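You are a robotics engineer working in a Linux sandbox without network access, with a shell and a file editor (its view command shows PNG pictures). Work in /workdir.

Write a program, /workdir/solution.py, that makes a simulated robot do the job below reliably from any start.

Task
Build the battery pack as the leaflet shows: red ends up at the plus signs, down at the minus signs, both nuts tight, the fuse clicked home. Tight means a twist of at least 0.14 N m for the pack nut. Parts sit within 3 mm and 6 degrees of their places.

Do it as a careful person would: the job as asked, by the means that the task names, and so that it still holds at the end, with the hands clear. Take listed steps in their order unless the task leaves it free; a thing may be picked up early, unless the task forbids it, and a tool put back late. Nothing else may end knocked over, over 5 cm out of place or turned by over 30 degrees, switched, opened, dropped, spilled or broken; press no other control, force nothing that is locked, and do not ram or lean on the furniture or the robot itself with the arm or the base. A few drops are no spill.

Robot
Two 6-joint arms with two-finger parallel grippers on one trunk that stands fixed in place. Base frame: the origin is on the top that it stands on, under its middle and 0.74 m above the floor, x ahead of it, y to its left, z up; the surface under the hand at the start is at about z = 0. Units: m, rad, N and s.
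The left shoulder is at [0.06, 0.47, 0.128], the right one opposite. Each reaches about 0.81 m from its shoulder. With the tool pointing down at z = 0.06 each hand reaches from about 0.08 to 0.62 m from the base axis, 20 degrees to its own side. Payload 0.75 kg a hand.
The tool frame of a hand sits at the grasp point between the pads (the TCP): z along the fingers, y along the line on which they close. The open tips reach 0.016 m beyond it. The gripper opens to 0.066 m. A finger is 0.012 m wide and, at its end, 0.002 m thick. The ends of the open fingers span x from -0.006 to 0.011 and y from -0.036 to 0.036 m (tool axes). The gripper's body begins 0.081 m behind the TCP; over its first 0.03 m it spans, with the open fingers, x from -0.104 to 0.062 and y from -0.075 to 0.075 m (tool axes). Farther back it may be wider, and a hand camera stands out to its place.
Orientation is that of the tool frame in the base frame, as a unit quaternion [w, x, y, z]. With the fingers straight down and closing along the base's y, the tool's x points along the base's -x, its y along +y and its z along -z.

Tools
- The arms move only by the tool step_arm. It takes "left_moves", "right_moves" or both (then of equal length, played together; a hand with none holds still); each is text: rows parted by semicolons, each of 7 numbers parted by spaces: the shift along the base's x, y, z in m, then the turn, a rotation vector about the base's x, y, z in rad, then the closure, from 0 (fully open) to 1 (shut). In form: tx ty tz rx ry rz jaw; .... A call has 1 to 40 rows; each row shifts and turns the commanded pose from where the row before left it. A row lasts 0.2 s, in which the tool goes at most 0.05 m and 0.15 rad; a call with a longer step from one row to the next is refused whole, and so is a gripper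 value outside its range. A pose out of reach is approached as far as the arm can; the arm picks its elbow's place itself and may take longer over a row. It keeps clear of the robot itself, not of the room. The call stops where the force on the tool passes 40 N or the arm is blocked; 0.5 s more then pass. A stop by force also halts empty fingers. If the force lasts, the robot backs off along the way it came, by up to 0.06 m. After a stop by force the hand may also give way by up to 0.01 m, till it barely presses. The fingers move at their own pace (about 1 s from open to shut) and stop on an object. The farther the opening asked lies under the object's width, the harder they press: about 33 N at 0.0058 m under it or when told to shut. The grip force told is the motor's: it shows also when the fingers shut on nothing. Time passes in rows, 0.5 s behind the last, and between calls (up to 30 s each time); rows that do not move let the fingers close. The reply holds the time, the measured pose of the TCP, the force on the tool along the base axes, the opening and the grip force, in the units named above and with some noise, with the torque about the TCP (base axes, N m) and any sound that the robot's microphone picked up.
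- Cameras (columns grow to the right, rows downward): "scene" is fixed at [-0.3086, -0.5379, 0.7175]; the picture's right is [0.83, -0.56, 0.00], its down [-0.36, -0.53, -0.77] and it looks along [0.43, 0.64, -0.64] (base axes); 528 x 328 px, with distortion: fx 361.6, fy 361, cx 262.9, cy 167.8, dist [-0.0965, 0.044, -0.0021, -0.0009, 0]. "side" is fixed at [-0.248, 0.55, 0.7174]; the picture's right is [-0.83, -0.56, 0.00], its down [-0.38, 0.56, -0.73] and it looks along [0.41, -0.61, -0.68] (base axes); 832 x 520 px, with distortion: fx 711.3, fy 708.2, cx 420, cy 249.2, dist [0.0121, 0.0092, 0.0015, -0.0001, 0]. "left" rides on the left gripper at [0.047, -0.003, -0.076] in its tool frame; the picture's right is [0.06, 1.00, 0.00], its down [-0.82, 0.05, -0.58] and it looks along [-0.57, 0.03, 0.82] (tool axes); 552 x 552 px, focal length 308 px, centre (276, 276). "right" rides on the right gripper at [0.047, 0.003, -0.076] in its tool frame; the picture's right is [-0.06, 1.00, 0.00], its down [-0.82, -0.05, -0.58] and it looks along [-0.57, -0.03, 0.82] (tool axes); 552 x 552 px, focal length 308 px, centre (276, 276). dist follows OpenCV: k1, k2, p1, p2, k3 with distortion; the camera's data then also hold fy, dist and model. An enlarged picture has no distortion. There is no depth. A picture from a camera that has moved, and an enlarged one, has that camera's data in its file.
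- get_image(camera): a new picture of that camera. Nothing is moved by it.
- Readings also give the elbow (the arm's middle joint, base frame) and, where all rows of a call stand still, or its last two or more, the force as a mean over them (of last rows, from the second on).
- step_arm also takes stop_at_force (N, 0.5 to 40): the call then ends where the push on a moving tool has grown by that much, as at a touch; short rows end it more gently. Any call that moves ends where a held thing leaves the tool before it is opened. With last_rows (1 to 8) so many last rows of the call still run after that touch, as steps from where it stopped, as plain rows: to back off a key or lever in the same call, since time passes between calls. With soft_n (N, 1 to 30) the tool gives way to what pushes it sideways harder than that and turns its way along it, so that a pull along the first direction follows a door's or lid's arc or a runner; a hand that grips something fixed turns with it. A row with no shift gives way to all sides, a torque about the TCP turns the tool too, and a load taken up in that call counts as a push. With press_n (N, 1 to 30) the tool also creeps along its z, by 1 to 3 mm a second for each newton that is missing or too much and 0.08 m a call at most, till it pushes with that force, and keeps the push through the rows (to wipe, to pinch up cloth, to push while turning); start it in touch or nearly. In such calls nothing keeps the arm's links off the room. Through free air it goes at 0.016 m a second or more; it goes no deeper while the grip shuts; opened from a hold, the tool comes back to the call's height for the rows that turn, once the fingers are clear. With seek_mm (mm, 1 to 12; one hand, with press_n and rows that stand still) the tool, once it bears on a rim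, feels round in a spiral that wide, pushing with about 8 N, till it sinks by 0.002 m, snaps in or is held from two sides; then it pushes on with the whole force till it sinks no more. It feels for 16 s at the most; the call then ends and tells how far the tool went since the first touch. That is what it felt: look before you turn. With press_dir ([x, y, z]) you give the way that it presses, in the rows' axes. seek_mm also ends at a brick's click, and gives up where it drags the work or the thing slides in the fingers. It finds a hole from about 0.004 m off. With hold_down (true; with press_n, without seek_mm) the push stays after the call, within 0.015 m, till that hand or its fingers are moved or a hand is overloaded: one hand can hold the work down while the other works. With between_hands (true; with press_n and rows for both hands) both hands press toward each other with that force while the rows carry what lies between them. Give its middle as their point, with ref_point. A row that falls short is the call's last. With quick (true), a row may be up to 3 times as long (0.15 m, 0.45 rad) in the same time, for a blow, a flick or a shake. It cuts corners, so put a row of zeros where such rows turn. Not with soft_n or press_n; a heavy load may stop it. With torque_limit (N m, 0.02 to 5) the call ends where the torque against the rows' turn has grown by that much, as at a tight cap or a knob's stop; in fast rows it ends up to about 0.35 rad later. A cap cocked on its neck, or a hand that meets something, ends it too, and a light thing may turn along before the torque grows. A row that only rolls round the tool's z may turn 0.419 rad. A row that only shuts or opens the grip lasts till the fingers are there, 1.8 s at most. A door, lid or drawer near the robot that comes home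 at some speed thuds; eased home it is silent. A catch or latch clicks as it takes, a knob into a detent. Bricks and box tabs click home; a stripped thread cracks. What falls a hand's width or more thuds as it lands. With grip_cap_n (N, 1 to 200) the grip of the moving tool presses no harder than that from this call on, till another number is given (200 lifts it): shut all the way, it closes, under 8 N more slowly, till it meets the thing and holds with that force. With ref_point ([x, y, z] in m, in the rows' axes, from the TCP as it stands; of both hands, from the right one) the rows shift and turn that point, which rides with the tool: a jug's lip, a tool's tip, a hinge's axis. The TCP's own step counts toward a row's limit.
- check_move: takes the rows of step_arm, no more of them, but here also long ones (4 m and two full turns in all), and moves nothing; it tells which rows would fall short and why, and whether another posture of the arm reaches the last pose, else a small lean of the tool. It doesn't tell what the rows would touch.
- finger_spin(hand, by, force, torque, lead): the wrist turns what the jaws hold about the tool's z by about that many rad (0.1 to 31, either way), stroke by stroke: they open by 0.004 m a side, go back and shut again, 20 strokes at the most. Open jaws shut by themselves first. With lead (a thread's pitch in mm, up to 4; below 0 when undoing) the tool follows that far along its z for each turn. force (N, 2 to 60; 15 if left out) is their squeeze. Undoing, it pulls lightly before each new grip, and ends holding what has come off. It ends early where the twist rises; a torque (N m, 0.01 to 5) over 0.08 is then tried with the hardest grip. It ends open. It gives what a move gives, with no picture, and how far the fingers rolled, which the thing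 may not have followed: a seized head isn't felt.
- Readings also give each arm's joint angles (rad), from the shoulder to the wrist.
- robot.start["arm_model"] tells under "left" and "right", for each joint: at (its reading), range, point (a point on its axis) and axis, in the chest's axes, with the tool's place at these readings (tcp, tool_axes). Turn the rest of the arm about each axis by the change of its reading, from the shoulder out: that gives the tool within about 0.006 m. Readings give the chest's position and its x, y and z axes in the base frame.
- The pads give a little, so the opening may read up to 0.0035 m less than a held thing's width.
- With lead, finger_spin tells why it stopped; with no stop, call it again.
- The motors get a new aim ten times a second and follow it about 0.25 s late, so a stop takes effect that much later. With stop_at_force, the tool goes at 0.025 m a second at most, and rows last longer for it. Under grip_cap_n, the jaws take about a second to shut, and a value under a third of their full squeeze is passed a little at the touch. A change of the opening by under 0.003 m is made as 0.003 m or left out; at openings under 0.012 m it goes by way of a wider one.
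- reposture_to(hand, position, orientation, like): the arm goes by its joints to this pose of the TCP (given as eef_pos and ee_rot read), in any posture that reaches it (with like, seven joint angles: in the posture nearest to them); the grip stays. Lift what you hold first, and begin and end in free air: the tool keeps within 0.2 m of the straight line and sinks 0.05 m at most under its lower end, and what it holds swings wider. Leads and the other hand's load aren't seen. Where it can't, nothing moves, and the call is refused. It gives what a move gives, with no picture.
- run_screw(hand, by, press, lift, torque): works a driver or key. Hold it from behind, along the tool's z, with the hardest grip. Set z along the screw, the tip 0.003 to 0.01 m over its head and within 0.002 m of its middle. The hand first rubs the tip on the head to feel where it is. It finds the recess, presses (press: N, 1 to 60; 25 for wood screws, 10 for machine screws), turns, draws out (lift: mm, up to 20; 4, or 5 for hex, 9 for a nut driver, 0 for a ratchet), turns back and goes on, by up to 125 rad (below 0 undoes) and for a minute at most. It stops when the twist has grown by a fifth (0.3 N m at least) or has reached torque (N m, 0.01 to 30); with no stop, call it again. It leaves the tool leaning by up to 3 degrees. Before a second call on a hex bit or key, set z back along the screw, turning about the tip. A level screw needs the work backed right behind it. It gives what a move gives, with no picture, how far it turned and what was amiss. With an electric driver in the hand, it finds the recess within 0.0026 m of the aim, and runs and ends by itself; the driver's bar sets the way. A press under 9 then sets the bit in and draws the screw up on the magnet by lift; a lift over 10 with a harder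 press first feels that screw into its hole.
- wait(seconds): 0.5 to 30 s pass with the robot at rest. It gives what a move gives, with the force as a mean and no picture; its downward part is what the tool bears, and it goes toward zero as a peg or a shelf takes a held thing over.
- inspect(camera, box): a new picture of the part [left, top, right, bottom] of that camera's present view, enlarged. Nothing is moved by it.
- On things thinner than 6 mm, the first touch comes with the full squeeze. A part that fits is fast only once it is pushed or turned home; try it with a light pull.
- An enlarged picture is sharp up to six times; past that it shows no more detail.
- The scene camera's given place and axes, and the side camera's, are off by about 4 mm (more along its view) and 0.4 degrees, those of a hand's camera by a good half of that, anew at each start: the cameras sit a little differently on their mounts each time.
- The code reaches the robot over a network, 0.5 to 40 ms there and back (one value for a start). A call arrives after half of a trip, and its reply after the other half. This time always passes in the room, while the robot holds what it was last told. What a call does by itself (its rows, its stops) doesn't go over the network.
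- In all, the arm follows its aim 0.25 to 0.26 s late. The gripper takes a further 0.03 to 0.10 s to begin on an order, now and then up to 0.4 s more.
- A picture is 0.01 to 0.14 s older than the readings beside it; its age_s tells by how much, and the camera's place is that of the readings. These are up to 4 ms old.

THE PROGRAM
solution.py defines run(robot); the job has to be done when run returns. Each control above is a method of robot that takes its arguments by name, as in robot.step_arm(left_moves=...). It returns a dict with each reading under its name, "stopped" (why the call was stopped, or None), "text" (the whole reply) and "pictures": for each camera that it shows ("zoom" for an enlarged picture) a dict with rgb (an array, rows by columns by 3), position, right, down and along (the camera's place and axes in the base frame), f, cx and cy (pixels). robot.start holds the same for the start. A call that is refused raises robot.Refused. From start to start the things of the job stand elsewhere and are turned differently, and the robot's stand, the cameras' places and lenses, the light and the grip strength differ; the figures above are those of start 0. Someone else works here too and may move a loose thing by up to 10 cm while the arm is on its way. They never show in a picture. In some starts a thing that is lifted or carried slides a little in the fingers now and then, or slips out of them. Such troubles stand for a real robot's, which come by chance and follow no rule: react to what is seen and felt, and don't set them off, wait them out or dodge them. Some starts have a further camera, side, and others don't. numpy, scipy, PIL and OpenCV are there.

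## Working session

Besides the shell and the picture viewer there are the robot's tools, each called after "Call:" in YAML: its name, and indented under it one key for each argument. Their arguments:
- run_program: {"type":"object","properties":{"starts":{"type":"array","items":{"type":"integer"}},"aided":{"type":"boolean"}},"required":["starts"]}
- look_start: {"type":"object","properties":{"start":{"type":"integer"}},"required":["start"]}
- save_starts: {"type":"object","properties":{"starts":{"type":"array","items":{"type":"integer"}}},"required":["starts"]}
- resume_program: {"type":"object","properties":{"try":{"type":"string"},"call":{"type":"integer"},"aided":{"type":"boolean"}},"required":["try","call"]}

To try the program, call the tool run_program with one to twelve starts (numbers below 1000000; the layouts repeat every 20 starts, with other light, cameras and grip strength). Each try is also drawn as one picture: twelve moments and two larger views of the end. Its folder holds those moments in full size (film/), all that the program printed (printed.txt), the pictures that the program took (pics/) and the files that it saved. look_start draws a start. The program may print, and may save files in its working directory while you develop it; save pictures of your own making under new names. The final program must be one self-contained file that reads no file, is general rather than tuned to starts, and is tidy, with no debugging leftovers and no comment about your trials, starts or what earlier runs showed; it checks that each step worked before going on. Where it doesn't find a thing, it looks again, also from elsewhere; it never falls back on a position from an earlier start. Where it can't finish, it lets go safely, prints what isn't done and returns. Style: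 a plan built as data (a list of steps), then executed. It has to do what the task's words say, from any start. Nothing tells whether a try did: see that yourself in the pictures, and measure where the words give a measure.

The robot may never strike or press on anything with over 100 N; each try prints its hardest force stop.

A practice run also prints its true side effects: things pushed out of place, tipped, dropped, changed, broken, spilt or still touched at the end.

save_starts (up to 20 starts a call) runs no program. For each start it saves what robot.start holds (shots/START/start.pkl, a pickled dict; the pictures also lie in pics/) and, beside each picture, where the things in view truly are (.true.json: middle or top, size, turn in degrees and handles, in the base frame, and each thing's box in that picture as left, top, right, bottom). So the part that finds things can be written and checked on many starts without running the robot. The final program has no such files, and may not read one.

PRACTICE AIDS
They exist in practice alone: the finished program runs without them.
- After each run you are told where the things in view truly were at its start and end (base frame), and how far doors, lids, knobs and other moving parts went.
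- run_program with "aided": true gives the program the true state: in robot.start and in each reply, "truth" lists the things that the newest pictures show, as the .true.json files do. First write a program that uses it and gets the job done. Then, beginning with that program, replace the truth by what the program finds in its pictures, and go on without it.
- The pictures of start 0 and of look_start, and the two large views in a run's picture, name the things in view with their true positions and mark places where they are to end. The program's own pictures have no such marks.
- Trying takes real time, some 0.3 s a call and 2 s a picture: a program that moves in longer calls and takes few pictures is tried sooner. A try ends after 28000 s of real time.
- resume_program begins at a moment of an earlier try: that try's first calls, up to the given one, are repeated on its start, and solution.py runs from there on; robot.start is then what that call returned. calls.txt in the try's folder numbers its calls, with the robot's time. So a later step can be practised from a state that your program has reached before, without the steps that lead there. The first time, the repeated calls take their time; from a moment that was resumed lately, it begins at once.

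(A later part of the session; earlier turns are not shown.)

```bash
cd /workdir/dev; cat src/j_job.py
```

```text
# ---------------------------------------------------------------- the job

CELL_SEATS = [Seat(CELL, (x, y, 42), np.eye(3) if is_plus(x, y) else OVER, 20, (0, 3, 6), 0.6, leeway=8) for x, y in SOCKETS]
PLATE_SEAT = Seat(PLATE, (0, 0, 78.3), depth=20.5, posts=POSTS)
BOARD_SEAT = Seat(BOARD, (0, 0, 82), depth=15, posts=POSTS)
NUT_SEATS = [Seat(NUT, (x, y, 95), depth=12, drops=(5.5,), posts=[(x, y)]) for x, y in POSTS]
FUSE_SEAT = Seat(FUSE, (0, -9, 104), depth=6.5, drops=(5.5,))

SPINNING = grasps_over_end(0, -1, 9, 20, 4, 0)
TWISTING = grasps_over_end(0, -1, 10, 20, 4, 2.5)
STEADYING = [Grasp((0, 0, -4), spin @ about_y(lean * DEG) @ -EZ, way * spin @ EY, 4.5, 20, 6)
             for spin in around(12) for lean in (40, 55) for way in (1, -1)]
LIGHT_HOLD = 0.0173
# One hand alone spins a nut only part of the way (rad), since a nut that meets the board drags the pack along.
LEAD, FREE_SPIN, WHOLE_SPIN, LONG_STROKE = 0.8 * MM / (2 * np.pi), 26, 46, 4.7
TWIST_IDLE, TWIST_NEEDED, TWIST_AIMED, WRIST_FRICTION = 0.055, 0.14, 0.2, 0.035
# Twisting ends after so many strokes over such a twist; in the end the fingers slip on the nut.
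TWISTS_ENOUGH = ((1, TWIST_AIMED), (3, 0.175), (7, TWIST_NEEDED), (16, TWIST_IDLE))


class Job(Handler):
    """The steps of the leaflet."""

    def __init__(self, robot):
        super().__init__(robot)
        self.spun, self.clicked = dict.fromkeys(NUT_SEATS, 0.0), False

    def prepare(self):
        self.survey(CELL, PLATE, BOARD, FUSE)

    def awkwardness(self, T, hemmed=()):
        """How far the holder would be from where both arms work well, and from leaving room round hemmed things."""
        posts = apply(T, [(x * MM, y * MM, 0) for x, y in POSTS])
        spans = [norm((post - arm.chain.shoulder)[:2]) for post in posts for arm in self.arms]
        gaps = [np.linalg.norm(apply(T, HOLDER.shape.corners)[:, :2] - thing.pose[:2, 3], axis=1).min() for thing in hemmed]
        return max(0.0, max(spans) - 0.53, 0.14 - posts[:, 0].min()) + 2 * max(0.0, 0.08 - min(gaps, default=1))

    def place_holder(self, tolerance=0.0, hemmed=()):
        """Set the holder where both hands reach all of it."""
        holder = self.holder
        if self.awkwardness(holder.pose, hemmed) <= tolerance:
            return
        spots = [flat(x, y, 0, yaw_of(holder.pose) + turn * DEG) for x in np.arange(0.13, 0.32, 0.01)
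                 for y in np.arange(-0.1, 0.1, 0.01) for turn in range(-90, 91, 15)]
        spots.sort(key=lambda T: 10 * self.awkwardness(T, hemmed) + norm(gap_between(holder.pose, T) * (1, 1, 1, 0, 0, 0.06)))
        picks = self.picks([holder])
        for T in spots:
            if self.scene.distance(apply(raised(T, 0.005), HOLDER.skin), [holder]).min() < 0.004:
                continue
            for _, _, arm, grasp in picks:
                if all(arm.chain.solve(backed(T @ grasp.pose, back)) is not None for back in (0, grasp.stand_off + 0.015)) \
                        and self.room(arm, T @ grasp.pose, grasp.opening, [holder]) > 0:
                    trace("holder to", T[:2, 3] / MM, yaw_of(T) / DEG, "from", holder.pose[:2, 3] / MM, yaw_of(holder.pose) / DEG)  #dev
                    self.pick(holder, arm, grasp)
                    return self.set_down(arm, T)
        raise Trouble("there is no room for the holder")

    def reaches(self, arm, T, grasps, roll=0.0):
        """The grasps of a thing at T that an arm reaches, with its wrist best at this roll: (cost, grasp), the best first."""
        ways = []
        for grasp in grasps:
            qs = [arm.chain.solve(backed(T @ grasp.pose, back)) for back in (0, STAND_OFF)]
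            if all(q is not None for q in qs):
                ways.append((arm.chain.strain(qs[1]) + 0.2 * (abs(qs[1][3]) + abs(arm.chain.sign * qs[1][5] + roll)) + self.whim(), grasp))
        return sorted(ways, key=lambda way: way[0])

    def nut_in(self, seat):
        """The nut in a seat, as far down its post as it has been spun."""
        nut = Thing(NUT)
        nut.pose = raised(self.holder.pose @ seat.pose, max(0.0, 0.005 - LEAD * self.spun[seat]))
        return nut

    def centre_on(self, arm, nut, grasp):
        """Look at a nut between the open fingers, and bring them evenly round it again."""
        self.sight(arm, nut, reach=0.005)
        goal = pose(apply(nut.pose, grasp.pose[:3, 3]), swing(arm.tool[:3, 2], -EZ) @ arm.tool[:3, :3])
        self.settle(arm, goal, (0, 0, TIP), within((0.8, 0.8, 1.2), (1.5, 1.5, 5)), 3)

    def spin(self, arm, nut, grasp, stroke, step):
        """One stroke on a nut with a light hold, which ends where the twist grows; tells how far it went."""
        start, tool = arm.rolled, arm.tool
        stopped = self.roll(arm, LIGHT_HOLD, stroke, step, torque_limit=0.07)
        turned = arm.rolled - start if stopped else stroke
        if stopped:
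            self.set_jaw(arm, 0.04)
            self.straight(arm, raised(arm.tool, STAND_OFF))
            self.travel(arm, raised(tool, STAND_OFF), grasp.opening, make_way=False)
            self.move_in(arm, nut, grasp)
        else:
            self.roll(arm, grasp.opening, -stroke)
            self.centre_on(arm, nut, grasp)
        trace("  stroke", turned, stopped and stopped[:70], (nut.pose[2, 3] - 0.095) / MM, truly(self, "nut", "holder"))  #dev
        return turned

    def run_down(self, seat):
        """Spin a nut most of the way down its post."""
        nut = self.nut_in(seat)
        ways = [(cost, arm, grasp) for arm in self.arms for cost, grasp in self.reaches(arm, nut.pose, SPINNING, -LONG_STROKE / 2)]
        if not ways:
            raise Trouble("the nut is out of reach")
        _, arm, grasp = min(ways, key=lambda way: way[0] + 10 * norm((way[1].tool - nut.pose)[:3, 3]))
        self.rest(self.other(arm))
        self.travel(arm, backed(nut.pose @ grasp.pose, STAND_OFF), grasp.opening)
        self.move_in(arm, nut, grasp)
        top, before = nut.pose[2, 3], self.spun[seat]
        for _ in range(10):
            if self.spun[seat] < FREE_SPIN:
                self.spun[seat] += self.spin(arm, nut, grasp, LONG_STROKE / 2 - arm.rolled, 0.4)
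        self.straight(arm, raised(arm.tool, STAND_OFF))
        if top - nut.pose[2, 3] < LEAD * (self.spun[seat] - before) - 0.0027:
            self.spun[seat] = before
            raise Trouble("the nut does not run down")
        self.look_at_pack(arm)

    def twosome(self, nut, held):
        """Which hand turns a nut, how and by what stroke, and how the other one steadies the pack by the nut that is held."""
        holds = {arm: [(cost, hold) for cost, hold in self.reaches(arm, held, STEADYING)
                       if all(self.room(arm, backed(held @ hold.pose, back), hold.opening) > 0 for back in (0, STAND_OFF))]
                 for arm in self.arms}
        for stroke, least in ((2.0, 0.025), (2.0, 0.012), (1.2, 0.012), (0.7, 0.012), (0.7, TRAVEL_ROOM)):
            swept = [flat(0, 0, -back, turn) for back in (0, STAND_OFF) for turn in np.linspace(0, stroke, 5)]
            ways = [(cost + extra, arm, grasp, hold) for arm in self.arms
                    for cost, grasp in self.reaches(arm, nut, TWISTING, -stroke / 2)
                    if stroke - arm.chain.sign * arm.chain.solve(nut @ grasp.pose)[5] < HIGHEST[5] - 0.15
                    for extra, hold in holds[self.other(arm)]]
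            for _, arm, grasp, hold in sorted(ways, key=lambda way: way[0]):
                helper, turning = Hand.at(hold.opening).shape, Hand.at(grasp.opening).skin[::3]
                if all(helper.distance(apply(inv(held @ hold.pose) @ nut @ grasp.pose @ T, turning)).min() > least for T in swept):
                    trace("  twosome", stroke, least, arm.side, arm.chain.solve(nut @ grasp.pose) / DEG, self.other(arm).chain.solve(held @ hold.pose) / DEG)  #dev
                    return arm, grasp, stroke, hold
        raise Trouble("the hands do not both reach the pack")

    def twist(self, arm, grasp):
        """One short, hard stroke on a nut; tells the highest twist (N m) that it took, as a mean of three readings."""
        self.set_jaw(arm, 0)
        if not self.holds(arm, grasp):
            raise Trouble("the fingers missed the nut")
        start, felt = arm.tool, []
        for _ in range(7):
            self.roll(arm, 0, 0.09, 0.05)
            felt.append(-arm.tool[:3, 2] @ self.reply[arm.side + "_torque"] - WRIST_FRICTION)
            strayed = norm((arm.tool - start)[:2, 3])
            trace("   twist", arm.rolled / DEG, "lag", -arm.chain.sign * (arm.aimed - arm.read)[5] / DEG, "T", felt[-1], "strayed", strayed / MM, arm.width, self.reply[arm.side + "_grasp_force"])  #dev
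            if len(felt) > 2 and (np.mean(felt[-3:]) > TWIST_AIMED or strayed > 0.003):
                break
        self.roll(arm, grasp.opening, gap_between(arm.tool, start)[3:] @ start[:3, 2])
        return np.convolve(felt, np.ones(3) / 3, "valid").max()

    def tighten(self, seat, other_seat):
        """Turn a nut till it is tight, while the other hand keeps the pack from turning along."""
        nut, held = self.nut_in(seat), self.nut_in(other_seat)
        arm, grasp, stroke, hold = self.twosome(nut.pose, held.pose)
        helper = self.other(arm)
        self.travel(helper, backed(held.pose @ hold.pose, STAND_OFF), hold.opening)
        self.move_in(helper, held, hold)
        self.set_jaw(helper, LIGHT_HOLD)
        self.travel(arm, backed(nut.pose @ grasp.pose, STAND_OFF), grasp.opening, make_way=False)
        self.move_in(arm, nut, grasp)
        twists, idle = [], self.spun[seat] < WHOLE_SPIN
        for _ in range(40):
            if idle:
                turned = self.spin(arm, nut, grasp, stroke, 0.25)
                self.spun[seat] += turned
                idle = turned == stroke and self.spun[seat] < WHOLE_SPIN
                continue
            twists.append(self.twist(arm, grasp))
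            trace("  twists", np.array(twists), truly(self, "nut", "holder"))  #dev
            self.spun[seat] = WHOLE_SPIN if twists[-1] > 2 * TWIST_IDLE else self.spun[seat]
            if any(sum(twist > least for twist in twists) >= count for count, least in TWISTS_ENOUGH):
                break
            self.centre_on(arm, nut, grasp)
            idle = max(twists) < TWIST_IDLE
        self.straight(arm, raised(arm.tool, STAND_OFF))
        self.set_jaw(helper, hold.opening)
        self.straight(helper, backed(helper.tool, STAND_OFF))
        self.rest(helper)
        self.look_at_pack(arm)
        if max(twists, default=0) < TWIST_NEEDED:
            raise Trouble("the nut does not get tight")

    def push_in(self, seat):
        """Bring the fuse and press it into its socket till it clicks."""
        if self.clicked and self.is_in(seat):
            return
        arm = self.fetch(seat)
        for probe in PROBES - PROBES[0]:
            goal, _ = self.line_up(arm, seat)
            self.enter(arm, goal, seat, probe)
            trace(truly(self, "fuse", "holder"))  #dev
            self.clicked = self.press(arm, range(15, 51, 4)) or arm.tool[2, 3] < goal[2, 3] + 0.002
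            if self.clicked:
                self.view(arm); trace(truly(self, "fuse", "holder"))  #dev
                return self.leave(arm, seat)
            self.straight(arm, self.clear_over(arm, arm.tool))
        raise Trouble("the fuse does not click home")

    def finish(self):
        for arm in self.arms:
            self.rest(arm)

    def withdraw(self):
        """Let go of whatever is not being carried, and take both hands out of the way."""
        for arm in self.arms:
            if arm.load is self.other(arm).load:
                arm.load = None
            if not arm.load:
                self.set_jaw(arm, min(OPENING, arm.width + 0.012))
        for arm in self.arms:
            ways = [backed(arm.tool, STAND_OFF), raised(arm.tool, STAND_OFF), shifted(arm.tool, STAND_OFF * (EX + EZ))]
            for goal in ways if arm.tool[2, 3] < 0.22 else ():
                with contextlib.suppress(Blocked):
                    self.straight(arm, goal)
                    break
        self.finish()

    def recover(self):
        """Get ready to try a step again: see where everything is now, and give up a grip that has failed twice."""
        self.withdraw()
        if self.scene.floor > 0:
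            return
        self.survey()
        for arm in self.arms:
            if arm.load and (self.mishaps % 2 == 0 or arm.load.kind is not self.wanted):
                self.put_aside(arm)
        wanted = self.scene.found(self.wanted)
        hemmed = wanted if self.mishaps > 1 and not self.picks(wanted) else ()
        if (hemmed or self.mishaps % 2) and not any(arm.load for arm in self.arms):
            self.place_holder(0.012, hemmed)

    def carry_out(self, words, step, *details):
        """Try a step till it works; tells whether it did."""
        self.wanted = details[0].kind if details else None
        for self.mishaps in range(TRIES):
            try:
                if self.mishaps:
                    self.recover()
                step(self, *details)
                return True
            except Exception as trouble:
                print(f"Trouble while trying to {words}: {trouble}.")
                if not isinstance(trouble, Trouble): import traceback; trace(traceback.format_exc())  #dev
                trace("TROUBLE", trouble)  #dev
                pickle.dump(_LOG, open("log.pkl", "wb"))  #dev
        return False

    def give_up(self):
        """Put down what is held and take the hands away, as far as that goes."""
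        for step in (self.withdraw, *(lambda arm=arm: arm.load and self.put_aside(arm) for arm in self.arms), self.finish):
            try:
                step()
            except Exception as trouble:
                print(f"Trouble while giving up: {trouble}.")


TRIES = 10
PLAN = [("calibrate the arms", Job.calibrate), ("find the parts", Job.prepare), ("set the holder", Job.place_holder),
        *[("put in a cell", Job.slide_in, seat) for seat in CELL_SEATS],
        ("put on the contact plate", Job.slide_in, PLATE_SEAT), ("put on the board", Job.slide_in, BOARD_SEAT),
        *[step for seat in NUT_SEATS for step in (("put on a nut", Job.slide_in, seat), ("run a nut down", Job.run_down, seat))],
        ("tighten the second nut", Job.tighten, *NUT_SEATS[::-1]), ("tighten the first nut", Job.tighten, *NUT_SEATS),
        ("push in the fuse", Job.push_in, FUSE_SEAT), ("take the hands away", Job.finish)]


def run(robot):
    job = Job(robot)
    job, first = resumed(robot)  #dev
    for number, step in enumerate(PLAN):
        if number < first or LAST and number >= LAST: continue  #dev
        checkpoint(job, number, step[0])  #dev
        if not job.carry_out(*step):
            job.give_up()
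            print("Not done: " + "; ".join(words for words, *_ in PLAN[number:]) + ".")
            return
    checkpoint(job, number + 1, "end")  #dev
    print("The pack is built.")
```

```bash
cd /workdir/dev; cat src/e_arm.py
```

```text
# ---------------------------------------------------------------- moving the arms

FAST, STEADY, SLOW = (0.036, 0.13), (0.016, 0.08), (0.004, 0.03)
STILL = np.array([0.015, 0.02, 0.03, 0.04, 0.04, 0.08]) * DEG
# A joint trails its aim by its friction, which grows with the weight that it bears, and sags under that weight.
FRICTION = np.array([0.11, 0.6, 0.58, 0.09, 0.21, 0.17]) * DEG
FRICTION_BY_WEIGHT = np.array([0, 0.095, -0.065, -0.052, 0.188, 0]) * DEG
SAG = np.array([0, -0.252, -0.115, -0.822, -0.4, 0]) * DEG
STIFFNESS = np.array([43, 265, 227, 10.4, 37, 10.4])
JOINT_SCATTER, AIM_SCATTER = np.full(6, 0.07 * DEG), np.r_[np.array([0.5, 0.5, 1.0]) * MM, [0.1 * DEG] * 3]


class Trouble(Exception):
    """Something did not go as planned."""


class Blocked(Trouble):
    """An arm has no way to where it is wanted."""


def told_camera(picture):
    axes = np.array([picture[name] for name in ("right", "down", "along")]).T
    return pose(picture["position"], Rotation.from_matrix(axes).as_matrix())


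class Arm:
    """One arm. Its joints trail their aims, so each aim leads its joint; a Kalman filter keeps track of the aim."""

    def __init__(self, robot, side):
        self.side, self.chain = side, Chain(side)
        self.offsets, self.mount, self.jaw = np.zeros(6), MOUNTS[side], 0.0
        self.load, self.grasp, self.grip = None, None, np.eye(4)
        lens = robot.start["pictures"][side]
        self.focus, self.centre, self.size = lens["f"], (lens["cx"], lens["cy"]), np.array(lens["rgb"].shape[1::-1])
        self.note(robot.start)
        self.told_mount = inv(self.chain.tool(self.read)) @ told_camera(lens)
        self.resync()

    def note(self, reply):
        w, x, y, z = reply[self.side + "_ee_rot"]
        self.read, self.width = np.array(reply[self.side + "_joint angles"])[JOINTS], reply[self.side + "_gripper_width"]
        self.locate(pose(reply[self.side + "_eef_pos"], Rotation.from_quat([x, y, z, w]).as_matrix()))

    def locate(self, told):
        """Refine the joints' readings by the tool's pose, which is told more finely."""
        trust = np.repeat([10.0, 0.7], 3)
        slopes = trust[:, None] * self.chain.jacobian(self.read)
        error = trust * gap_between(self.chain.tool(self.read), told)
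        self.read = self.read + np.linalg.solve(slopes.T @ slopes + np.eye(6), slopes.T @ error)
        if self.load:
            self.load.pose = self.tool @ self.grip

    def resync(self):
        """Take it that the aim just holds the arm where it stands, as it does after a call that the robot steered."""
        self.bias, self.ways = np.zeros(6), np.zeros(6)
        self.aimed = self.read + self.lead(self.joints, self.ways)
        self.aim = self.chain.tool(self.aimed)
        self.doubt = np.diag(np.r_[within((1.5, 1.5, 4), (0.5, 0.5, 0.5)), JOINT_SCATTER] ** 2)

    @property
    def joints(self):
        return self.read + self.offsets

    @property
    def tool(self):
        return self.chain.tool(self.joints)

    @property
    def camera(self):
        return self.tool @ self.mount

    @property
    def rolled(self):
        """The wrist's roll, counted in the way that tightens a nut."""
        return -self.chain.sign * self.read[5]

    def outlook(self, tool, cover):
        """A blank picture from this hand's camera at a tool pose, which tells what would be in sight."""
        blank = dict(rgb=np.zeros((*self.size[::-1], 1)), f=self.focus, cx=self.centre[0], cy=self.centre[1])
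        return View(blank, tool @ self.mount, [(Hand.at(self.width).cover, tool), *cover])

    def lead(self, q, ways):
        """How far the aims have to be ahead of joints that move in these ways."""
        weight = self.chain.gravity(q)
        return self.bias + SAG * weight + ways * (FRICTION + FRICTION_BY_WEIGHT * np.abs(weight))

    def line(self, goal, start=None):
        """Joint angles along the straight way to a pose, or None where it is out of reach."""
        path = [self.joints if start is None else start]
        here = self.chain.tool(path[0])
        way = gap_between(here, goal)
        count = int(max(norm(way[:3]) / 0.01, norm(way[3:]) / 0.08)) + 1
        for share in np.arange(1, count + 1) / count:
            q = self.chain.solve(between(here, goal, share))
            if q is None or np.abs(q - path[-1]).max() > 0.6:
                return None
            path.append(q)
        return path

    def sweep(self, goal, start=None):
        """Joint angles along the way to other joint angles."""
        start = self.joints if start is None else start
        return list(np.linspace(start, goal, int(np.abs(goal - start).max() / 0.05) + 2))

    def aims_for(self, path, pace):
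        """One aim for each row, easing in and out, and the way in which each joint moves last."""
        path, tools = np.array(path), [self.chain.tool(q) for q in path]
        steps = [gap_between(a, b) for a, b in zip(tools, tools[1:])]
        rows = np.r_[0, np.cumsum([max(norm(s[:3]) / pace[0], norm(s[3:]) / pace[1], 1e-9) for s in steps])]
        speeds = np.r_[0.5, np.ones(int(np.ceil(rows[-1] - 1.2))), 0.5, 0.2] if rows[-1] > 0.7 else np.array([2.0, 1.0])
        marks = np.r_[0, np.cumsum(speeds)] * rows[-1] / speeds.sum()
        stops = np.stack([np.interp(marks, rows, column) for column in path.T], axis=1)
        ways = np.sign(np.diff(stops, axis=0)) * (np.ptp(stops, axis=0) > STILL)
        return [q - self.offsets + self.lead(q, way) for q, way in zip(stops[1:], ways)], ways[-1]

    def rows_for(self, aims):
        rows = []
        for q in aims:
            goal = self.chain.tool(q)
            way = gap_between(self.aim, goal)
            for left in range(int(max(norm(way[:3]) / 0.048, norm(way[3:]) / 0.145)) + 1, 0, -1):
                step = np.round(gap_between(self.aim, goal) / left, 4)
                self.aim = pose(self.aim[:3, 3] + step[:3], rot(step[3:]) @ self.aim[:3, :3])
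                rows.append(step)
            self.aimed = q
        return rows

    def scatter(self):
        """The covariance of where the joints come to rest."""
        slopes = np.linalg.inv(self.chain.jacobian(self.aimed)) * AIM_SCATTER
        return slopes @ slopes.T + np.diag(JOINT_SCATTER ** 2)

    def learn(self, before, ways):
        """Correct what is known of the aim, and of each joint's own bias, by where a move in free air has ended."""
        fading, used = np.exp(-norm(self.read - before) / 0.4 - 0.05), ways * (self.read - before) > 0.04 * DEG
        keeps, fresh = np.r_[np.ones(6), [fading] * 6], np.r_[np.zeros(6), (1 - fading ** 2) * JOINT_SCATTER ** 2]
        self.bias, self.doubt = fading * self.bias, np.outer(keeps, keeps) * self.doubt + np.diag(fresh)
        to_base = np.block([[np.eye(3), np.zeros((3, 3))], [np.zeros((3, 3)), self.aim[:3, :3]]])
        slopes = np.hstack([np.linalg.solve(self.chain.jacobian(self.aimed), to_base), -np.eye(6)])[used]
        gain = self.doubt @ slopes.T @ np.linalg.inv(slopes @ self.doubt @ slopes.T + self.scatter()[np.ix_(used, used)])
        step = gain @ (self.read + self.lead(self.joints, ways) - self.aimed)[used]
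        log_lag(self, before, ways)  #dev
        self.doubt -= gain @ slopes @ self.doubt
        self.aim = pose(self.aim[:3, 3] + step[:3], self.aim[:3, :3] @ rot(step[3:6]))
        self.bias += step[6:]

    def correction(self, goal, point, slack):
        """The step that brings a point of the tool to its place, with few joints moving and fewer turning round."""
        error = gap_between(self.tool @ pose(point), goal @ pose(point)) / slack
        slopes, scatter = self.chain.jacobian(self.joints, point) / slack[:, None], self.scatter()
        best = (np.inf, None)
        for used in map(np.array, itertools.product((0.0, 1.0), repeat=6)):
            some = slopes * used
            step = np.linalg.solve(some.T @ some + 25 * np.eye(6), some.T @ error)
            turning = np.diag((step * self.ways <= 0) * (0.15 * FRICTION) ** 2)
            cost = np.sum((error - some @ step) ** 2) + 0.6 * np.trace(some @ (scatter + turning) @ some.T)
            best = min(best, (cost, step), key=lambda pair: pair[0])
        return best[1]


class Body:
    """Both arms, and the calls that move them."""

    def __init__(self, robot):
        self.robot, self.reply = robot, robot.start
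        self.left, self.right = self.arms = Arm(robot, "left"), Arm(robot, "right")

    def other(self, arm):
        return self.right if arm is self.left else self.left

    def call(self, control, **arguments):
        try:
            self.reply = getattr(self.robot, control)(**arguments)
        except self.robot.Refused as refusal:
            raise Trouble(f"{control} was refused: {refusal}") from refusal
        for arm in self.arms:
            arm.note(self.reply)
        return self.reply

    def play(self, rows, **options):
        """Play rows (by arm) together; tells why they were stopped, if they were."""
        count = max(len(some) for some in rows.values())
        for first in range(0, count, 40):
            texts = {}
            for arm, some in rows.items():
                some = (list(some) + [np.zeros(6)] * count)[first:min(count, first + 40)]
                texts[arm.side + "_moves"] = ";".join(" ".join(f"{x:.4f}" for x in (*row, arm.jaw)) for row in some)
            reply = self.call("step_arm", **texts, **options)
            stopped = reply["stopped"] or "out of reach" * ("out of reach" in reply["text"])
            for arm in rows if stopped else ():
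                arm.resync()
            for arm in self.arms:
                if arm.load and (arm.width < 0.0015 or arm in rows and "left the tool" in stopped):
                    self.lose(arm)
            if stopped:
                return stopped
        return None

    def lose(self, arm):
        thing, arm.load = arm.load, None
        thing.sure = self.other(arm).load is thing
        thing.fallen = not thing.sure and thing.kind in LOOSE
        raise Trouble(f"the {thing} slipped out of the fingers")

    def follow(self, routes, pace=FAST, free=True):
        """Move arms along routes (paths of joint angles, one after another); free: they touch nothing at the end."""
        rows, ends = {}, {}
        for arm, route in routes.items():
            plans = [arm.aims_for(path, pace) for path in route]
            rows[arm] = arm.rows_for([aim for aims, _ in plans for aim in aims]) + [np.zeros(6)] * (2 if pace is FAST else 1)
            ends[arm] = route[-1][0] - arm.offsets, plans[-1][1]
            arm.ways = np.where(plans[-1][1], plans[-1][1], arm.ways)
        stopped = self.play(rows)
        if stopped:
            raise (Blocked if stopped == "out of reach" else Trouble)(f"a move was stopped: {stopped}")
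        for arm in routes if free else ():
            arm.learn(*ends[arm])

    def straight(self, arm, goal, pace=STEADY, free=True):
        path = arm.line(goal)
        if path is None:
            raise Blocked(f"the {arm.side} arm does not reach")
        self.follow({arm: [path]}, pace, free)

    def steer(self, arm, goal, point, slack, free=True):
        """One short step toward a pose; tells the shift and turn that a point of the tool then still lacks."""
        self.follow({arm: [[arm.joints, arm.joints + arm.correction(goal, point, slack)]]}, STEADY, free)
        error = gap_between(arm.tool @ pose(point), goal @ pose(point))
        trace("     steer", error * np.repeat([1e3, 57.3], 3))  #dev
        return error

    def settle(self, arm, goal, point, slack, tries):
        """Correct the pose in free air till a point of the tool is at its place, within slack."""
        error = gap_between(arm.tool @ pose(point), goal @ pose(point))
        for _ in range(tries):
            if norm(error / slack) < 1.25:
                break
            error = self.steer(arm, goal, point, slack)
            if norm(error[:3]) > 0.007:
                raise Trouble(f"the {arm.side} hand is held up")

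    def set_jaw(self, arm, width):
        self.roll(arm, width, 0)

    def roll(self, arm, width, angle, step=0.4, **options):
        """Bring the jaws to a width, then turn the hand about its own axis; tells why that was stopped, if it was."""
        arm.jaw, count = float(np.clip(1 - width / OPENING, 0, 1)), int(np.ceil(abs(angle) / step))
        row = np.r_[0, 0, 0, np.round(arm.aim[:3, 2] * angle / max(count, 1), 4)]
        arm.aim = pose(arm.aim[:3, 3], rot(row[3:] * count) @ arm.aim[:3, :3])
        arm.aimed = arm.aimed - np.r_[np.zeros(5), arm.chain.sign * angle]
        return self.play({arm: [np.zeros(6)] + [row] * count + [np.zeros(6)] * bool(count)}, **options)

    def press(self, arm, forces):
        """Push straight down with each force (N) in turn till something is heard, then ease off; tells if it was."""
        give = -arm.chain.jacobian(arm.joints, (0, 0, TIP))[2] / STIFFNESS
        start, heard = arm.read + arm.lead(arm.joints, np.zeros(6)), False
        for force in forces:
            stopped = self.play({arm: arm.rows_for(np.linspace(arm.aimed, start + force * give, 3)[1:]) + [np.zeros(6)] * 3})
            heard = any(sound in self.reply["text"] for sound in ("snap", "click"))
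            say(self, arm, "press", force, stopped)  #dev
            if stopped or heard or norm(self.reply[arm.side + "_force"]) > 38:
                break
        eased = arm.read + arm.lead(arm.joints, np.zeros(6)) + 6 * give
        self.play({arm: arm.rows_for(np.linspace(arm.aimed, eased, 4)[1:]) + [np.zeros(6)] * 2})
        say(self, arm, "eased")  #dev
        return heard

    def view(self, arm, points=None):
        """A picture from a hand's camera, enlarged to hold the given points."""
        box = None
        if points is not None:
            local = apply(inv(arm.camera), points)
            depth = np.maximum(local[:, 2:], 0.01)
            pixels = np.clip(arm.centre + arm.focus * local[:, :2] / depth, 0, arm.size)
            least = max(arm.size.min() / 4, 0.085 * arm.focus / depth.mean())
            side = int(min(max(1.15 * np.ptp(pixels, axis=0).max() + 20, least), arm.size.min()))
            corner = np.clip((pixels.min(0) + pixels.max(0) - side) / 2, 0, arm.size - side).astype(int)
            if side < 0.85 * arm.size.min():
                box = [int(x) for x in (*corner, *(corner + side))]
        if box:
            picture = self.robot.inspect(camera=arm.side, box=box)["pictures"]["zoom"]
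        else:
            picture = self.robot.get_image(camera=arm.side)["pictures"][arm.side]
        arm.locate(told_camera(picture) @ inv(arm.told_mount))
        return View(picture, arm.camera, [(Hand.at(each.width).cover if each is arm else Hand.at(each.width).shape,
                                           each.tool) for each in self.arms])


class Calibration:
    """Finds the arms' joint offsets and camera mounts from sightings of the fingers and of one standing thing."""

    SPREAD = np.r_[np.tile(np.r_[np.array([0.7, 0.7, 0.7, 4, 4, 4]) * DEG, [2.5 * MM] * 3, [0.25 * DEG] * 3], 2), 1, 1, 1]
    FLOOR = np.diag(np.square([0.15 * MM] * 3 + [0.12 * DEG] * 3))

    def __init__(self, arms):
        self.arms, self.fingers, self.sightings = arms, [], []
        self.values = np.zeros(27)
        self.set_arms()

    @property
    def thing(self):
        return flat(*self.values[24:26], 0, self.values[26])

    def weight(self, found):
        return np.linalg.inv(4 * np.linalg.inv(found.information + 1e-3 * np.eye(6)) + self.FLOOR)

    def has_fingers(self, arm):
        return any(sighting[0] is arm for sighting in self.fingers)

    def add_fingers(self, arm, view, found):
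        self.fingers.append((arm, None, inv(view.camera) @ found.pose, self.weight(found)))

    def add(self, arm, view, found):
        if not self.sightings:
            self.values[24:] = *found.pose[:2, 3], yaw_of(found.pose)
        self.sightings.append((arm, arm.read, inv(view.camera) @ found.pose, self.weight(found)))

    def solve(self):
        """Fit all sightings and set the arms; tells the worst misfit, in standard deviations."""
        for turn in range(10):
            prior = np.r_[self.values[:24], 0, 0, 0]
            stiffness, pull, worst = np.diag(self.SPREAD ** -2), -prior / self.SPREAD ** 2, 0
            for arm, read, seen, weight in self.fingers + self.sightings:
                first, slopes = 12 * self.arms.index(arm), np.zeros((6, 27))
                expected = inv(MOUNTS[arm.side] @ nudge(self.values[first + 6:first + 12]))
                if read is not None:
                    tool, points, axes = arm.chain.frames(read + self.values[first:first + 6])
                    expected = expected @ inv(tool) @ self.thing
                    slopes[:, first:first + 6] = -twists(self.thing, points, axes)
                    slopes[:3, 24:26], slopes[5, 26] = self.thing[:2, :3].T, 1
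                slopes[:, first + 6:first + 12] = -carried(expected)
                error = six_of(inv(expected) @ seen)
                worst = max(worst, np.sqrt(error @ weight @ error))
                weight = weight / (1 + (error @ weight @ error) / 9 * (turn > 3))
                stiffness += slopes.T @ weight @ slopes
                pull += slopes.T @ weight @ error
            self.values += np.linalg.solve(stiffness, pull)
        self.set_arms()
        return worst

    def set_arms(self):
        for arm, values in zip(self.arms, self.values[:24].reshape(2, 12)):
            arm.offsets, arm.mount = values[:6].copy(), MOUNTS[arm.side] @ nudge(values[6:])
```

```bash
cd /workdir/dev; cat src/b_shape.py; cat src/c_fit.py
```

```text
# ---------------------------------------------------------------- shapes: their edges, what they hide, their room

# A paint is a mix of red, green and blue that is higher on a surface than around it.
RED = (1.0, -0.6, -0.45)
GREEN = (-0.7, 1.0, -0.6)
BLUE = (-0.6, -0.5, 1.0)
ORANGE = (1.0, -0.1, -0.9)
YELLOW = (0.5, 0.3, -0.9)
RED_RIM = (1.0, -0.3, -0.3)
BLUE_RIM = (-0.4, 0.0, 1.0)
DARK = (-0.2, -0.5, -0.2)
WHITE = (0.5, -0.2, 0.3)
NOT_BLUE = (0.6, 0.4, -0.9)
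NOT_GREEN = (0.7, -1.0, 0.15)
ANY = (0.0, 0.0, 0.0)
NO_EDGE = np.zeros((0, 12))


def minus(paint):
    return tuple(-c for c in paint)


def straight_edge(a, b, inward, paint, gap):
    """Rows of point, tangent, inward direction and paint."""
    a, b = np.array(a, float), np.array(b, float)
    count = max(1, int(round(norm(b - a) / gap)))
    points = a + np.outer((np.arange(count) + 0.5) / count, b - a)
    return np.hstack([points, np.tile(np.r_[unit(b - a), inward, paint], (count, 1))])


def round_edge(x, y, z, radius, paint, gap):
    count = max(12, int(round(2 * np.pi * radius / gap)))
    turn = (np.arange(count) + 0.5) * 2 * np.pi / count
    out = np.c_[np.cos(turn), np.sin(turn), np.zeros(count)]
    return np.hstack([out * radius + (x, y, z), np.cross(EZ, out), -out, np.tile(paint, (count, 1))])


class Mark:
    """Edges without a body: they show wherever nothing hides them, and only to an eye that they face squarely enough."""

    solid = False

    def __init__(self, rows, facing=None, squarely=0.2):
        self.rows, self.facing, self.squarely = rows, facing, squarely

    def edges(self, eye):
        faces = self.facing is None or unit(eye - self.rows[0, :3]) @ self.facing > self.squarely
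        return self.rows if faces else NO_EDGE


class Solid:
    """The convex hull of some corners (mm). Without foot, the edges that it stands on, in its shadow, are left out."""

    solid = True

    def __init__(self, corners, paint=None, gap=3.0, foot=True):
        hull = ConvexHull(np.array(corners) * MM)
        self.corners, self.triangles = hull.points, hull.points[hull.simplices]
        self.faces = np.unique(hull.equations.round(9), axis=0)
        rims = [np.zeros((0, 18))]
        for i, j in ((i, j) for i, near in enumerate(hull.neighbors) for j in near if paint and i < j):
            one, other = hull.equations[[i, j], :3]
            if norm(one - other) > 1e-6 and (foot or one[2] + other[2] > -1e-6):
                ends = hull.points[np.intersect1d(hull.simplices[i], hull.simplices[j])]
                rows = straight_edge(*ends, -one - other, paint, gap * MM)
                rims.append(np.hstack([rows, np.tile(np.r_[one, other], (len(rows), 1))]))
        self.rims = np.vstack(rims)

    def edges(self, eye):
        one, other = (np.sum((eye - self.rims[:, :3]) * self.rims[:, k:k + 3], axis=1) > 0 for k in (12, 15))
        return self.rims[one != other, :12]

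    def hides(self, points, eye):
        height = points @ self.faces[:, :3].T + self.faces[:, 3] + 1e-4
        rate = (eye - points) @ self.faces[:, :3].T
        cross = -height / np.where(np.abs(rate) < 1e-12, 1e-12, rate)
        return np.where(rate < 0, cross, 0).max(1) < np.where(rate >= 0, cross, 1).min(1)

    def distance(self, points):
        return (points @ self.faces[:, :3].T + self.faces[:, 3]).max(1)

    def skin(self, gap):
        points = []
        for triangle in self.triangles:
            count = int(np.linalg.norm(triangle - np.roll(triangle, 1, axis=0), axis=1).max() / gap) + 1
            shares = [(i, j, count - i - j) for i in range(count + 1) for j in range(count + 1 - i)]
            points.append(np.array(shares) @ triangle / count)
        points = np.vstack([self.corners, *points])
        return points[np.unique((points / gap).round(), axis=0, return_index=True)[1]]


class Rod:
    """A cylinder along the part's z (mm); ends names the ends whose outline shows."""

    solid = True

    def __init__(self, x, y, zs, radius, paint=None, ends=(0, 1), gap=2.0):
        self.at, self.zs, self.radius = np.array([x, y]) * MM, np.array(zs) * MM, radius * MM
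        self.paint, self.ends, self.gap = paint, ends, gap * MM
        self.corners = np.array(list(itertools.product((x - radius, x + radius), (y - radius, y + radius), zs))) * MM

    def edges(self, eye):
        if self.paint is None:
            return NO_EDGE
        rows, to_eye = [NO_EDGE], eye[:2] - self.at
        if norm(to_eye) > 1.3 * self.radius:
            for side in (-1, 1):
                turn = np.arctan2(to_eye[1], to_eye[0]) + side * np.arccos(self.radius / norm(to_eye))
                out = np.array([np.cos(turn), np.sin(turn)])
                ends = [np.r_[self.at + self.radius * out, z] for z in self.zs]
                rows.append(straight_edge(*ends, np.r_[-out, 0], self.paint, self.gap))
        for end in self.ends:
            ring = round_edge(*self.at, self.zs[end], self.radius, self.paint, self.gap)
            wall_shows = np.sum((ring[:, :3] - eye) * ring[:, 6:9], axis=1) > 0
            face_shows = (eye[2] - self.zs[end]) * (2 * end - 1) > 0
            ring[:, 8] = 1 - 2 * end
            rows.append(ring[wall_shows != face_shows])
        return np.vstack(rows)

    def hides(self, points, eye):
        way, off = eye - points, points[:, :2] - self.at
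        way[np.abs(way) < 1e-9] = 1e-9
        a, b = np.sum(way[:, :2] ** 2, axis=1), np.sum(way[:, :2] * off, axis=1)
        root = b * b - a * (np.sum(off ** 2, axis=1) - (self.radius - 1e-4) ** 2)
        half = np.sqrt(np.maximum(root, 0))
        z0, z1 = (self.zs[0] + 1e-4 - points[:, 2]) / way[:, 2], (self.zs[1] - 1e-4 - points[:, 2]) / way[:, 2]
        enter = np.maximum.reduce([(-b - half) / a, np.minimum(z0, z1), np.zeros(len(a))])
        leave = np.minimum.reduce([(-b + half) / a, np.maximum(z0, z1), np.ones(len(a))])
        return (root > 0) & (enter < leave)

    def distance(self, points):
        out = np.linalg.norm(points[:, :2] - self.at, axis=1) - self.radius
        return np.maximum.reduce([out, self.zs[0] - points[:, 2], points[:, 2] - self.zs[1]])

    def skin(self, gap):
        levels = np.linspace(*self.zs, int(np.ptp(self.zs) / gap) + 2)
        return np.vstack([round_edge(*self.at, z, self.radius, ANY, gap)[:, :3] for z in levels])


def box(xs, ys, zs, *look, **more):
    return Solid(list(itertools.product(xs, ys, zs)), *look, **more)


def bevelled(xs, ys, zs, bevel, *look, **more):
    spans = np.array([xs, ys, zs], float)
    return Solid([corner for axis in np.eye(3)
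                  for corner in itertools.product(*(spans + np.outer(1 - axis, (bevel, -bevel))))], *look, **more)


def disc(x, y, z, radius, paint, gap=2.0):
    return Mark(round_edge(x * MM, y * MM, z * MM, radius * MM, paint, gap * MM))


def band(z, radius, paint):
    """A border round a cylinder, with the paint above it."""
    rows = round_edge(0, 0, z * MM, radius * MM, paint, 1.5 * MM)
    rows[:, 6:9] = EZ
    return Mark(rows)


def polygon(corners, paint, gap, *facing):
    corners = np.array(corners) * MM
    return Mark(np.vstack([straight_edge(a, b, unit(corners.mean(0) - (a + b) / 2), paint, gap * MM)
                           for a, b in zip(corners, np.roll(corners, -1, axis=0))]), *facing)


def patch(xs, ys, z, paint, gap=2.0):
    return polygon([(xs[0], ys[0], z), (xs[1], ys[0], z), (xs[1], ys[1], z), (xs[0], ys[1], z)], paint, gap)


class Shape:
    """Pieces in one frame."""

    def __init__(self, *pieces):
        self.pieces, self.solids = pieces, [piece for piece in pieces if piece.solid]
        self.corners = np.vstack([piece.corners for piece in self.solids] or [np.zeros(3)])
        self.middle = (self.corners.min(0) + self.corners.max(0)) / 2
        self.radius = np.linalg.norm(self.corners - self.middle, axis=1).max()

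    def edges(self, eye):
        rows = np.vstack([piece.edges(eye) for piece in self.pieces])
        return rows[~self.hides(rows[:, :3], eye)]

    def hides(self, points, eye):
        hidden, way = np.zeros(len(points), bool), points - eye
        off = np.linalg.norm(np.cross(way, self.middle - eye), axis=1)
        near = np.flatnonzero(off <= self.radius * np.linalg.norm(way, axis=1))
        for piece in self.solids if len(near) else ():
            hidden[near] |= piece.hides(points[near], eye)
        return hidden

    def distance(self, points):
        """How far each point is from the shape, at the least."""
        distance = np.linalg.norm(points - self.middle, axis=1) - self.radius
        near = np.flatnonzero(distance < 0.03)
        if len(near):
            distance[near] = np.min([piece.distance(points[near]) for piece in self.solids], axis=0)
        return distance

    def skin(self, gap):
        return np.vstack([piece.skin(gap) for piece in self.solids])


class Placed:
    """A shape as a piece of another one; unless it is shown, it only hides things and takes room."""

    solid = True

    def __init__(self, shape, T, shown):
        self.shape, self.pose, self.back, self.shown = shape, T, inv(T), shown
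        self.corners = apply(T, shape.corners)

    def edges(self, eye):
        if not self.shown:
            return NO_EDGE
        rows, turn = self.shape.edges(apply(self.back, eye)), self.back[:3, :3]
        return np.hstack([apply(self.pose, rows[:, :3]), rows[:, 3:6] @ turn, rows[:, 6:9] @ turn, rows[:, 9:]])

    def hides(self, points, eye):
        return self.shape.hides(apply(self.back, points), apply(self.back, eye))

    def distance(self, points):
        return self.shape.distance(apply(self.back, points))
# ---------------------------------------------------------------- fitting shapes to pictures

class View:
    """A picture with its camera's pose; cover lists (shape, pose) of things that may be in the way."""

    def __init__(self, picture, camera, cover=()):
        self.rgb = picture["rgb"].astype(np.float32)
        self.f, self.centre = picture["f"], np.array([picture["cx"], picture["cy"]]) - 0.5
        self.camera, self.cover = camera, list(cover)
        self.size = np.array(self.rgb.shape[1::-1])
        self.blurs, self.masks = {}, {}

    def behind(self, cover):
        """The same picture with more things in the way."""
        view = copy.copy(self)
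        view.cover = self.cover + list(cover)
        return view

    def blurred(self, width):
        if width not in self.blurs:
            self.blurs[width] = cv2.GaussianBlur(self.rgb, (0, 0), width)
        return self.blurs[width]

    def mask(self, first, last, least):
        """One where the hue is between first and last, with the least saturation, and zero elsewhere."""
        if (first, last) not in self.masks:
            hue, saturation, value = cv2.split(cv2.cvtColor(self.blurred(0.6) / 255, cv2.COLOR_RGB2HSV))
            self.masks[first, last] = np.float32(((hue - first) % 360 < last - first) & (saturation > least) & (value > 0.12))
        return self.masks[first, last]

    def project(self, points):
        local = apply(inv(self.camera), points)
        return self.centre + self.f * local[..., :2] / np.maximum(local[..., 2:], 1e-3)

    def scale(self, point):
        """Pixels to the metre at a point."""
        return self.f / max(apply(inv(self.camera), point)[2], 0.03)

    def on_level(self, pixels, z):
        pixels = (np.asarray(pixels, float) - self.centre) / self.f
        ray = np.concatenate([pixels, np.ones(pixels.shape[:-1] + (1,))], axis=-1) @ self.camera[:3, :3].T
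        return self.camera[:3, 3] + ray * (z - self.camera[2, 3]) / np.minimum(ray[..., 2:], -1e-3)

    def shows(self, points):
        """Which of the points are in the picture and not behind its cover."""
        pixels = self.project(points)
        shown = np.all((pixels > 3) & (pixels < self.size - 4), axis=1)
        for shape, T in self.cover:
            back = inv(T)
            shown &= ~shape.hides(apply(back, points), apply(back, self.camera[:3, 3]))
        return shown

    def sample(self, pixels, blur=0.6):
        pixels = np.asarray(pixels, np.float32)
        return cv2.remap(self.blurred(blur), pixels[..., 0], pixels[..., 1], cv2.INTER_LINEAR,
                         borderMode=cv2.BORDER_REPLICATE)

    def outline(self, shape, T):
        """The shape's visible edge points: in its own frame, in the picture, outward normals, paints."""
        rows = shape.edges(apply(inv(T), self.camera[:3, 3]))
        rows = rows[self.shows(apply(T, rows[:, :3]))]
        pixels, ahead, inside = (self.project(apply(T, rows[:, :3] + 1e-4 * step))
                                 for step in (0, rows[:, 3:6], rows[:, 6:9]))
        normals = (ahead - pixels)[:, ::-1] * (1, -1)
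        normals /= np.maximum(np.linalg.norm(normals, axis=1, keepdims=True), 1e-9)
        normals *= np.where(np.sum(normals * (inside - pixels), axis=1) > 0, -1, 1)[:, None]
        return rows[:, :3], pixels, normals, rows[:, 9:]

    def exposure(self, shape, T):
        """The share of the shape's edges that this picture would show."""
        rows = shape.edges(apply(inv(T), self.camera[:3, 3]))
        return float(np.mean(self.shows(apply(T, rows[:, :3])))) if len(rows) else 0.0


def contrast(step, paints):
    """How well colour steps (inside less outside; points by tries by rgb) agree with the paints."""
    plain = 0.4 * np.sqrt(np.einsum("ntc,ntc->nt", step, step))
    return np.where(np.any(paints, axis=1)[:, None], (step @ paints[:, :, None].astype(np.float32))[..., 0], plain)


def find_edges(view, shape, T, reach):
    """For each visible edge point, how far out along its normal the edge is seen (pixels), or nan."""
    points, pixels, normals, paints = view.outline(shape, T)
    if not len(points):
        return points, pixels, normals, np.zeros(0)
    offsets = np.arange(-reach - 1, reach + 1.01, 0.5)
    profile = view.sample(pixels[:, None] + offsets[None, :, None] * normals[:, None])
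    score, offsets = contrast(profile[:, :-4] - profile[:, 4:], paints), offsets[2:-2]
    peaks = (score[:, 1:-1] >= score[:, :-2]) & (score[:, 1:-1] > score[:, 2:]) & (score[:, 1:-1] > 9)
    liking = peaks * np.sqrt(np.abs(score[:, 1:-1])) * np.exp(-0.5 * (offsets[1:-1] / reach) ** 2)
    best, rows = liking.argmax(1) + 1, np.arange(len(points))
    before, top, after = (score[rows, best + k] for k in (-1, 0, 1))
    found = offsets[best] + 0.25 * (before - after) / np.minimum(before - 2 * top + after, -1e-6)
    return points, pixels, normals, np.where(peaks.any(1), found, np.nan)


def snap(view, shape, guesses, reach, across=EZ):
    """Slide each guessed pose by up to reach, square to across, to where its edges match; the best come first."""
    flats = swing(EZ, across)[:, :2].T
    span = reach * view.scale(guesses[0][:3, 3])
    steps = int(np.clip(span / 1.5, 2, 14))
    slides = np.array([pair for pair in itertools.product(range(-steps, steps + 1), repeat=2)
                       if np.hypot(*pair) <= steps]) @ flats * reach / steps
    stride = round(max(1.5, span / steps) * 2) / 2
    ranked = []
    for T in guesses:
        points, _, normals, paints = view.outline(shape, T)
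        if len(points) < 12:
            continue
        some = slice(None, None, max(1, len(points) // 120))
        pixels, out = view.project(apply(T, points[some])[:, None] + slides), stride * normals[some, None]
        step = view.sample(pixels - out, 0.6 * stride) - view.sample(pixels + out, 0.6 * stride)
        score = np.clip(contrast(step, paints[some]), -10, 35).mean(0) * len(points) / (len(points) + 15)
        score *= 1 - 0.15 * np.sum(slides ** 2, axis=1) / reach ** 2
        ranked.append((score.max(), shifted(T, slides[score.argmax()])))
    return [T for _, T in sorted(ranked, key=lambda pair: -pair[0])]


class Fit:
    """A fitted pose, the share and number of edge points that agree, and what they tell (information)."""

    def __init__(self, T, share=0.0, count=0, information=np.zeros((6, 6))):
        self.pose, self.share, self.count, self.information = T, share, count, information

    @property
    def merit(self):
        return self.share * self.count / (self.count + 8)

    @property
    def evidence(self):
        return self.share * self.count


def best_of(fits):
    return max(fits, key=lambda found: found.merit, default=Fit(np.eye(4)))


def fit(view, shape, T, spread, prior=None, reaches=(6, 4, 3, 2, 2), axes=np.eye(3)):
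    """Fit the shape's pose; spread is how far it may be from prior, along (mm) and about (degrees) the axes."""
    prior = T if prior is None else prior
    to_axes = np.kron(np.eye(2), axes.T @ prior[:3, :3]) / (np.array(spread) * np.repeat([MM, DEG], 3))[:, None]
    stiffness = to_axes.T @ to_axes
    for reach in reaches:
        points, pixels, normals, gaps = find_edges(view, shape, T, reach)
        total, seen = len(gaps), np.isfinite(gaps)
        if seen.sum() < 8:
            return Fit(T)
        points, pixels, normals, gaps = points[seen], pixels[seen], normals[seen], gaps[seen]
        moved = points + 1e-6 * np.concatenate([np.eye(3)[:, None] + 0 * points, np.cross(np.eye(3)[:, None], points)])
        slopes = 1e6 * np.sum((view.project(apply(T, moved)) - pixels) * normals, axis=2).T
        away, step = six_of(inv(prior) @ T), np.zeros(6)
        for scale in np.geomspace(reach, max(0.7, reach / 4), 5):
            weights = 1 / (1 + ((gaps - slopes @ step) / scale) ** 2) ** 2
            information = slopes.T @ (weights[:, None] * slopes)
            step = np.linalg.solve(information + stiffness, slopes.T @ (weights * gaps) - stiffness @ away)
        T = T @ nudge(step)
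    agree = int(np.sum(np.abs(gaps - slopes @ step) < max(1.0, 0.25 * MM * view.scale(T[:3, 3]))))
    return Fit(T, agree / total, agree, information)


def polish(view, shape, found, spread, prior, tilts):
    """Try the fit again from poses tilted by each of these angles, since a steep view tells little of the tilt."""
    for tilt in tilts:
        middle = pose(apply(found.pose, shape.middle * (1, 1, 0.6)))
        turns = [pose(matrix=rot(tilt * DEG * np.array([np.cos(way), np.sin(way), 0]))) for way in np.arange(6) * 60 * DEG]
        found = best_of([found] + [fit(view, shape, middle @ turn @ inv(middle) @ found.pose, spread, prior, (5, 3, 2, 2))
                                   for turn in turns])
    return found
```

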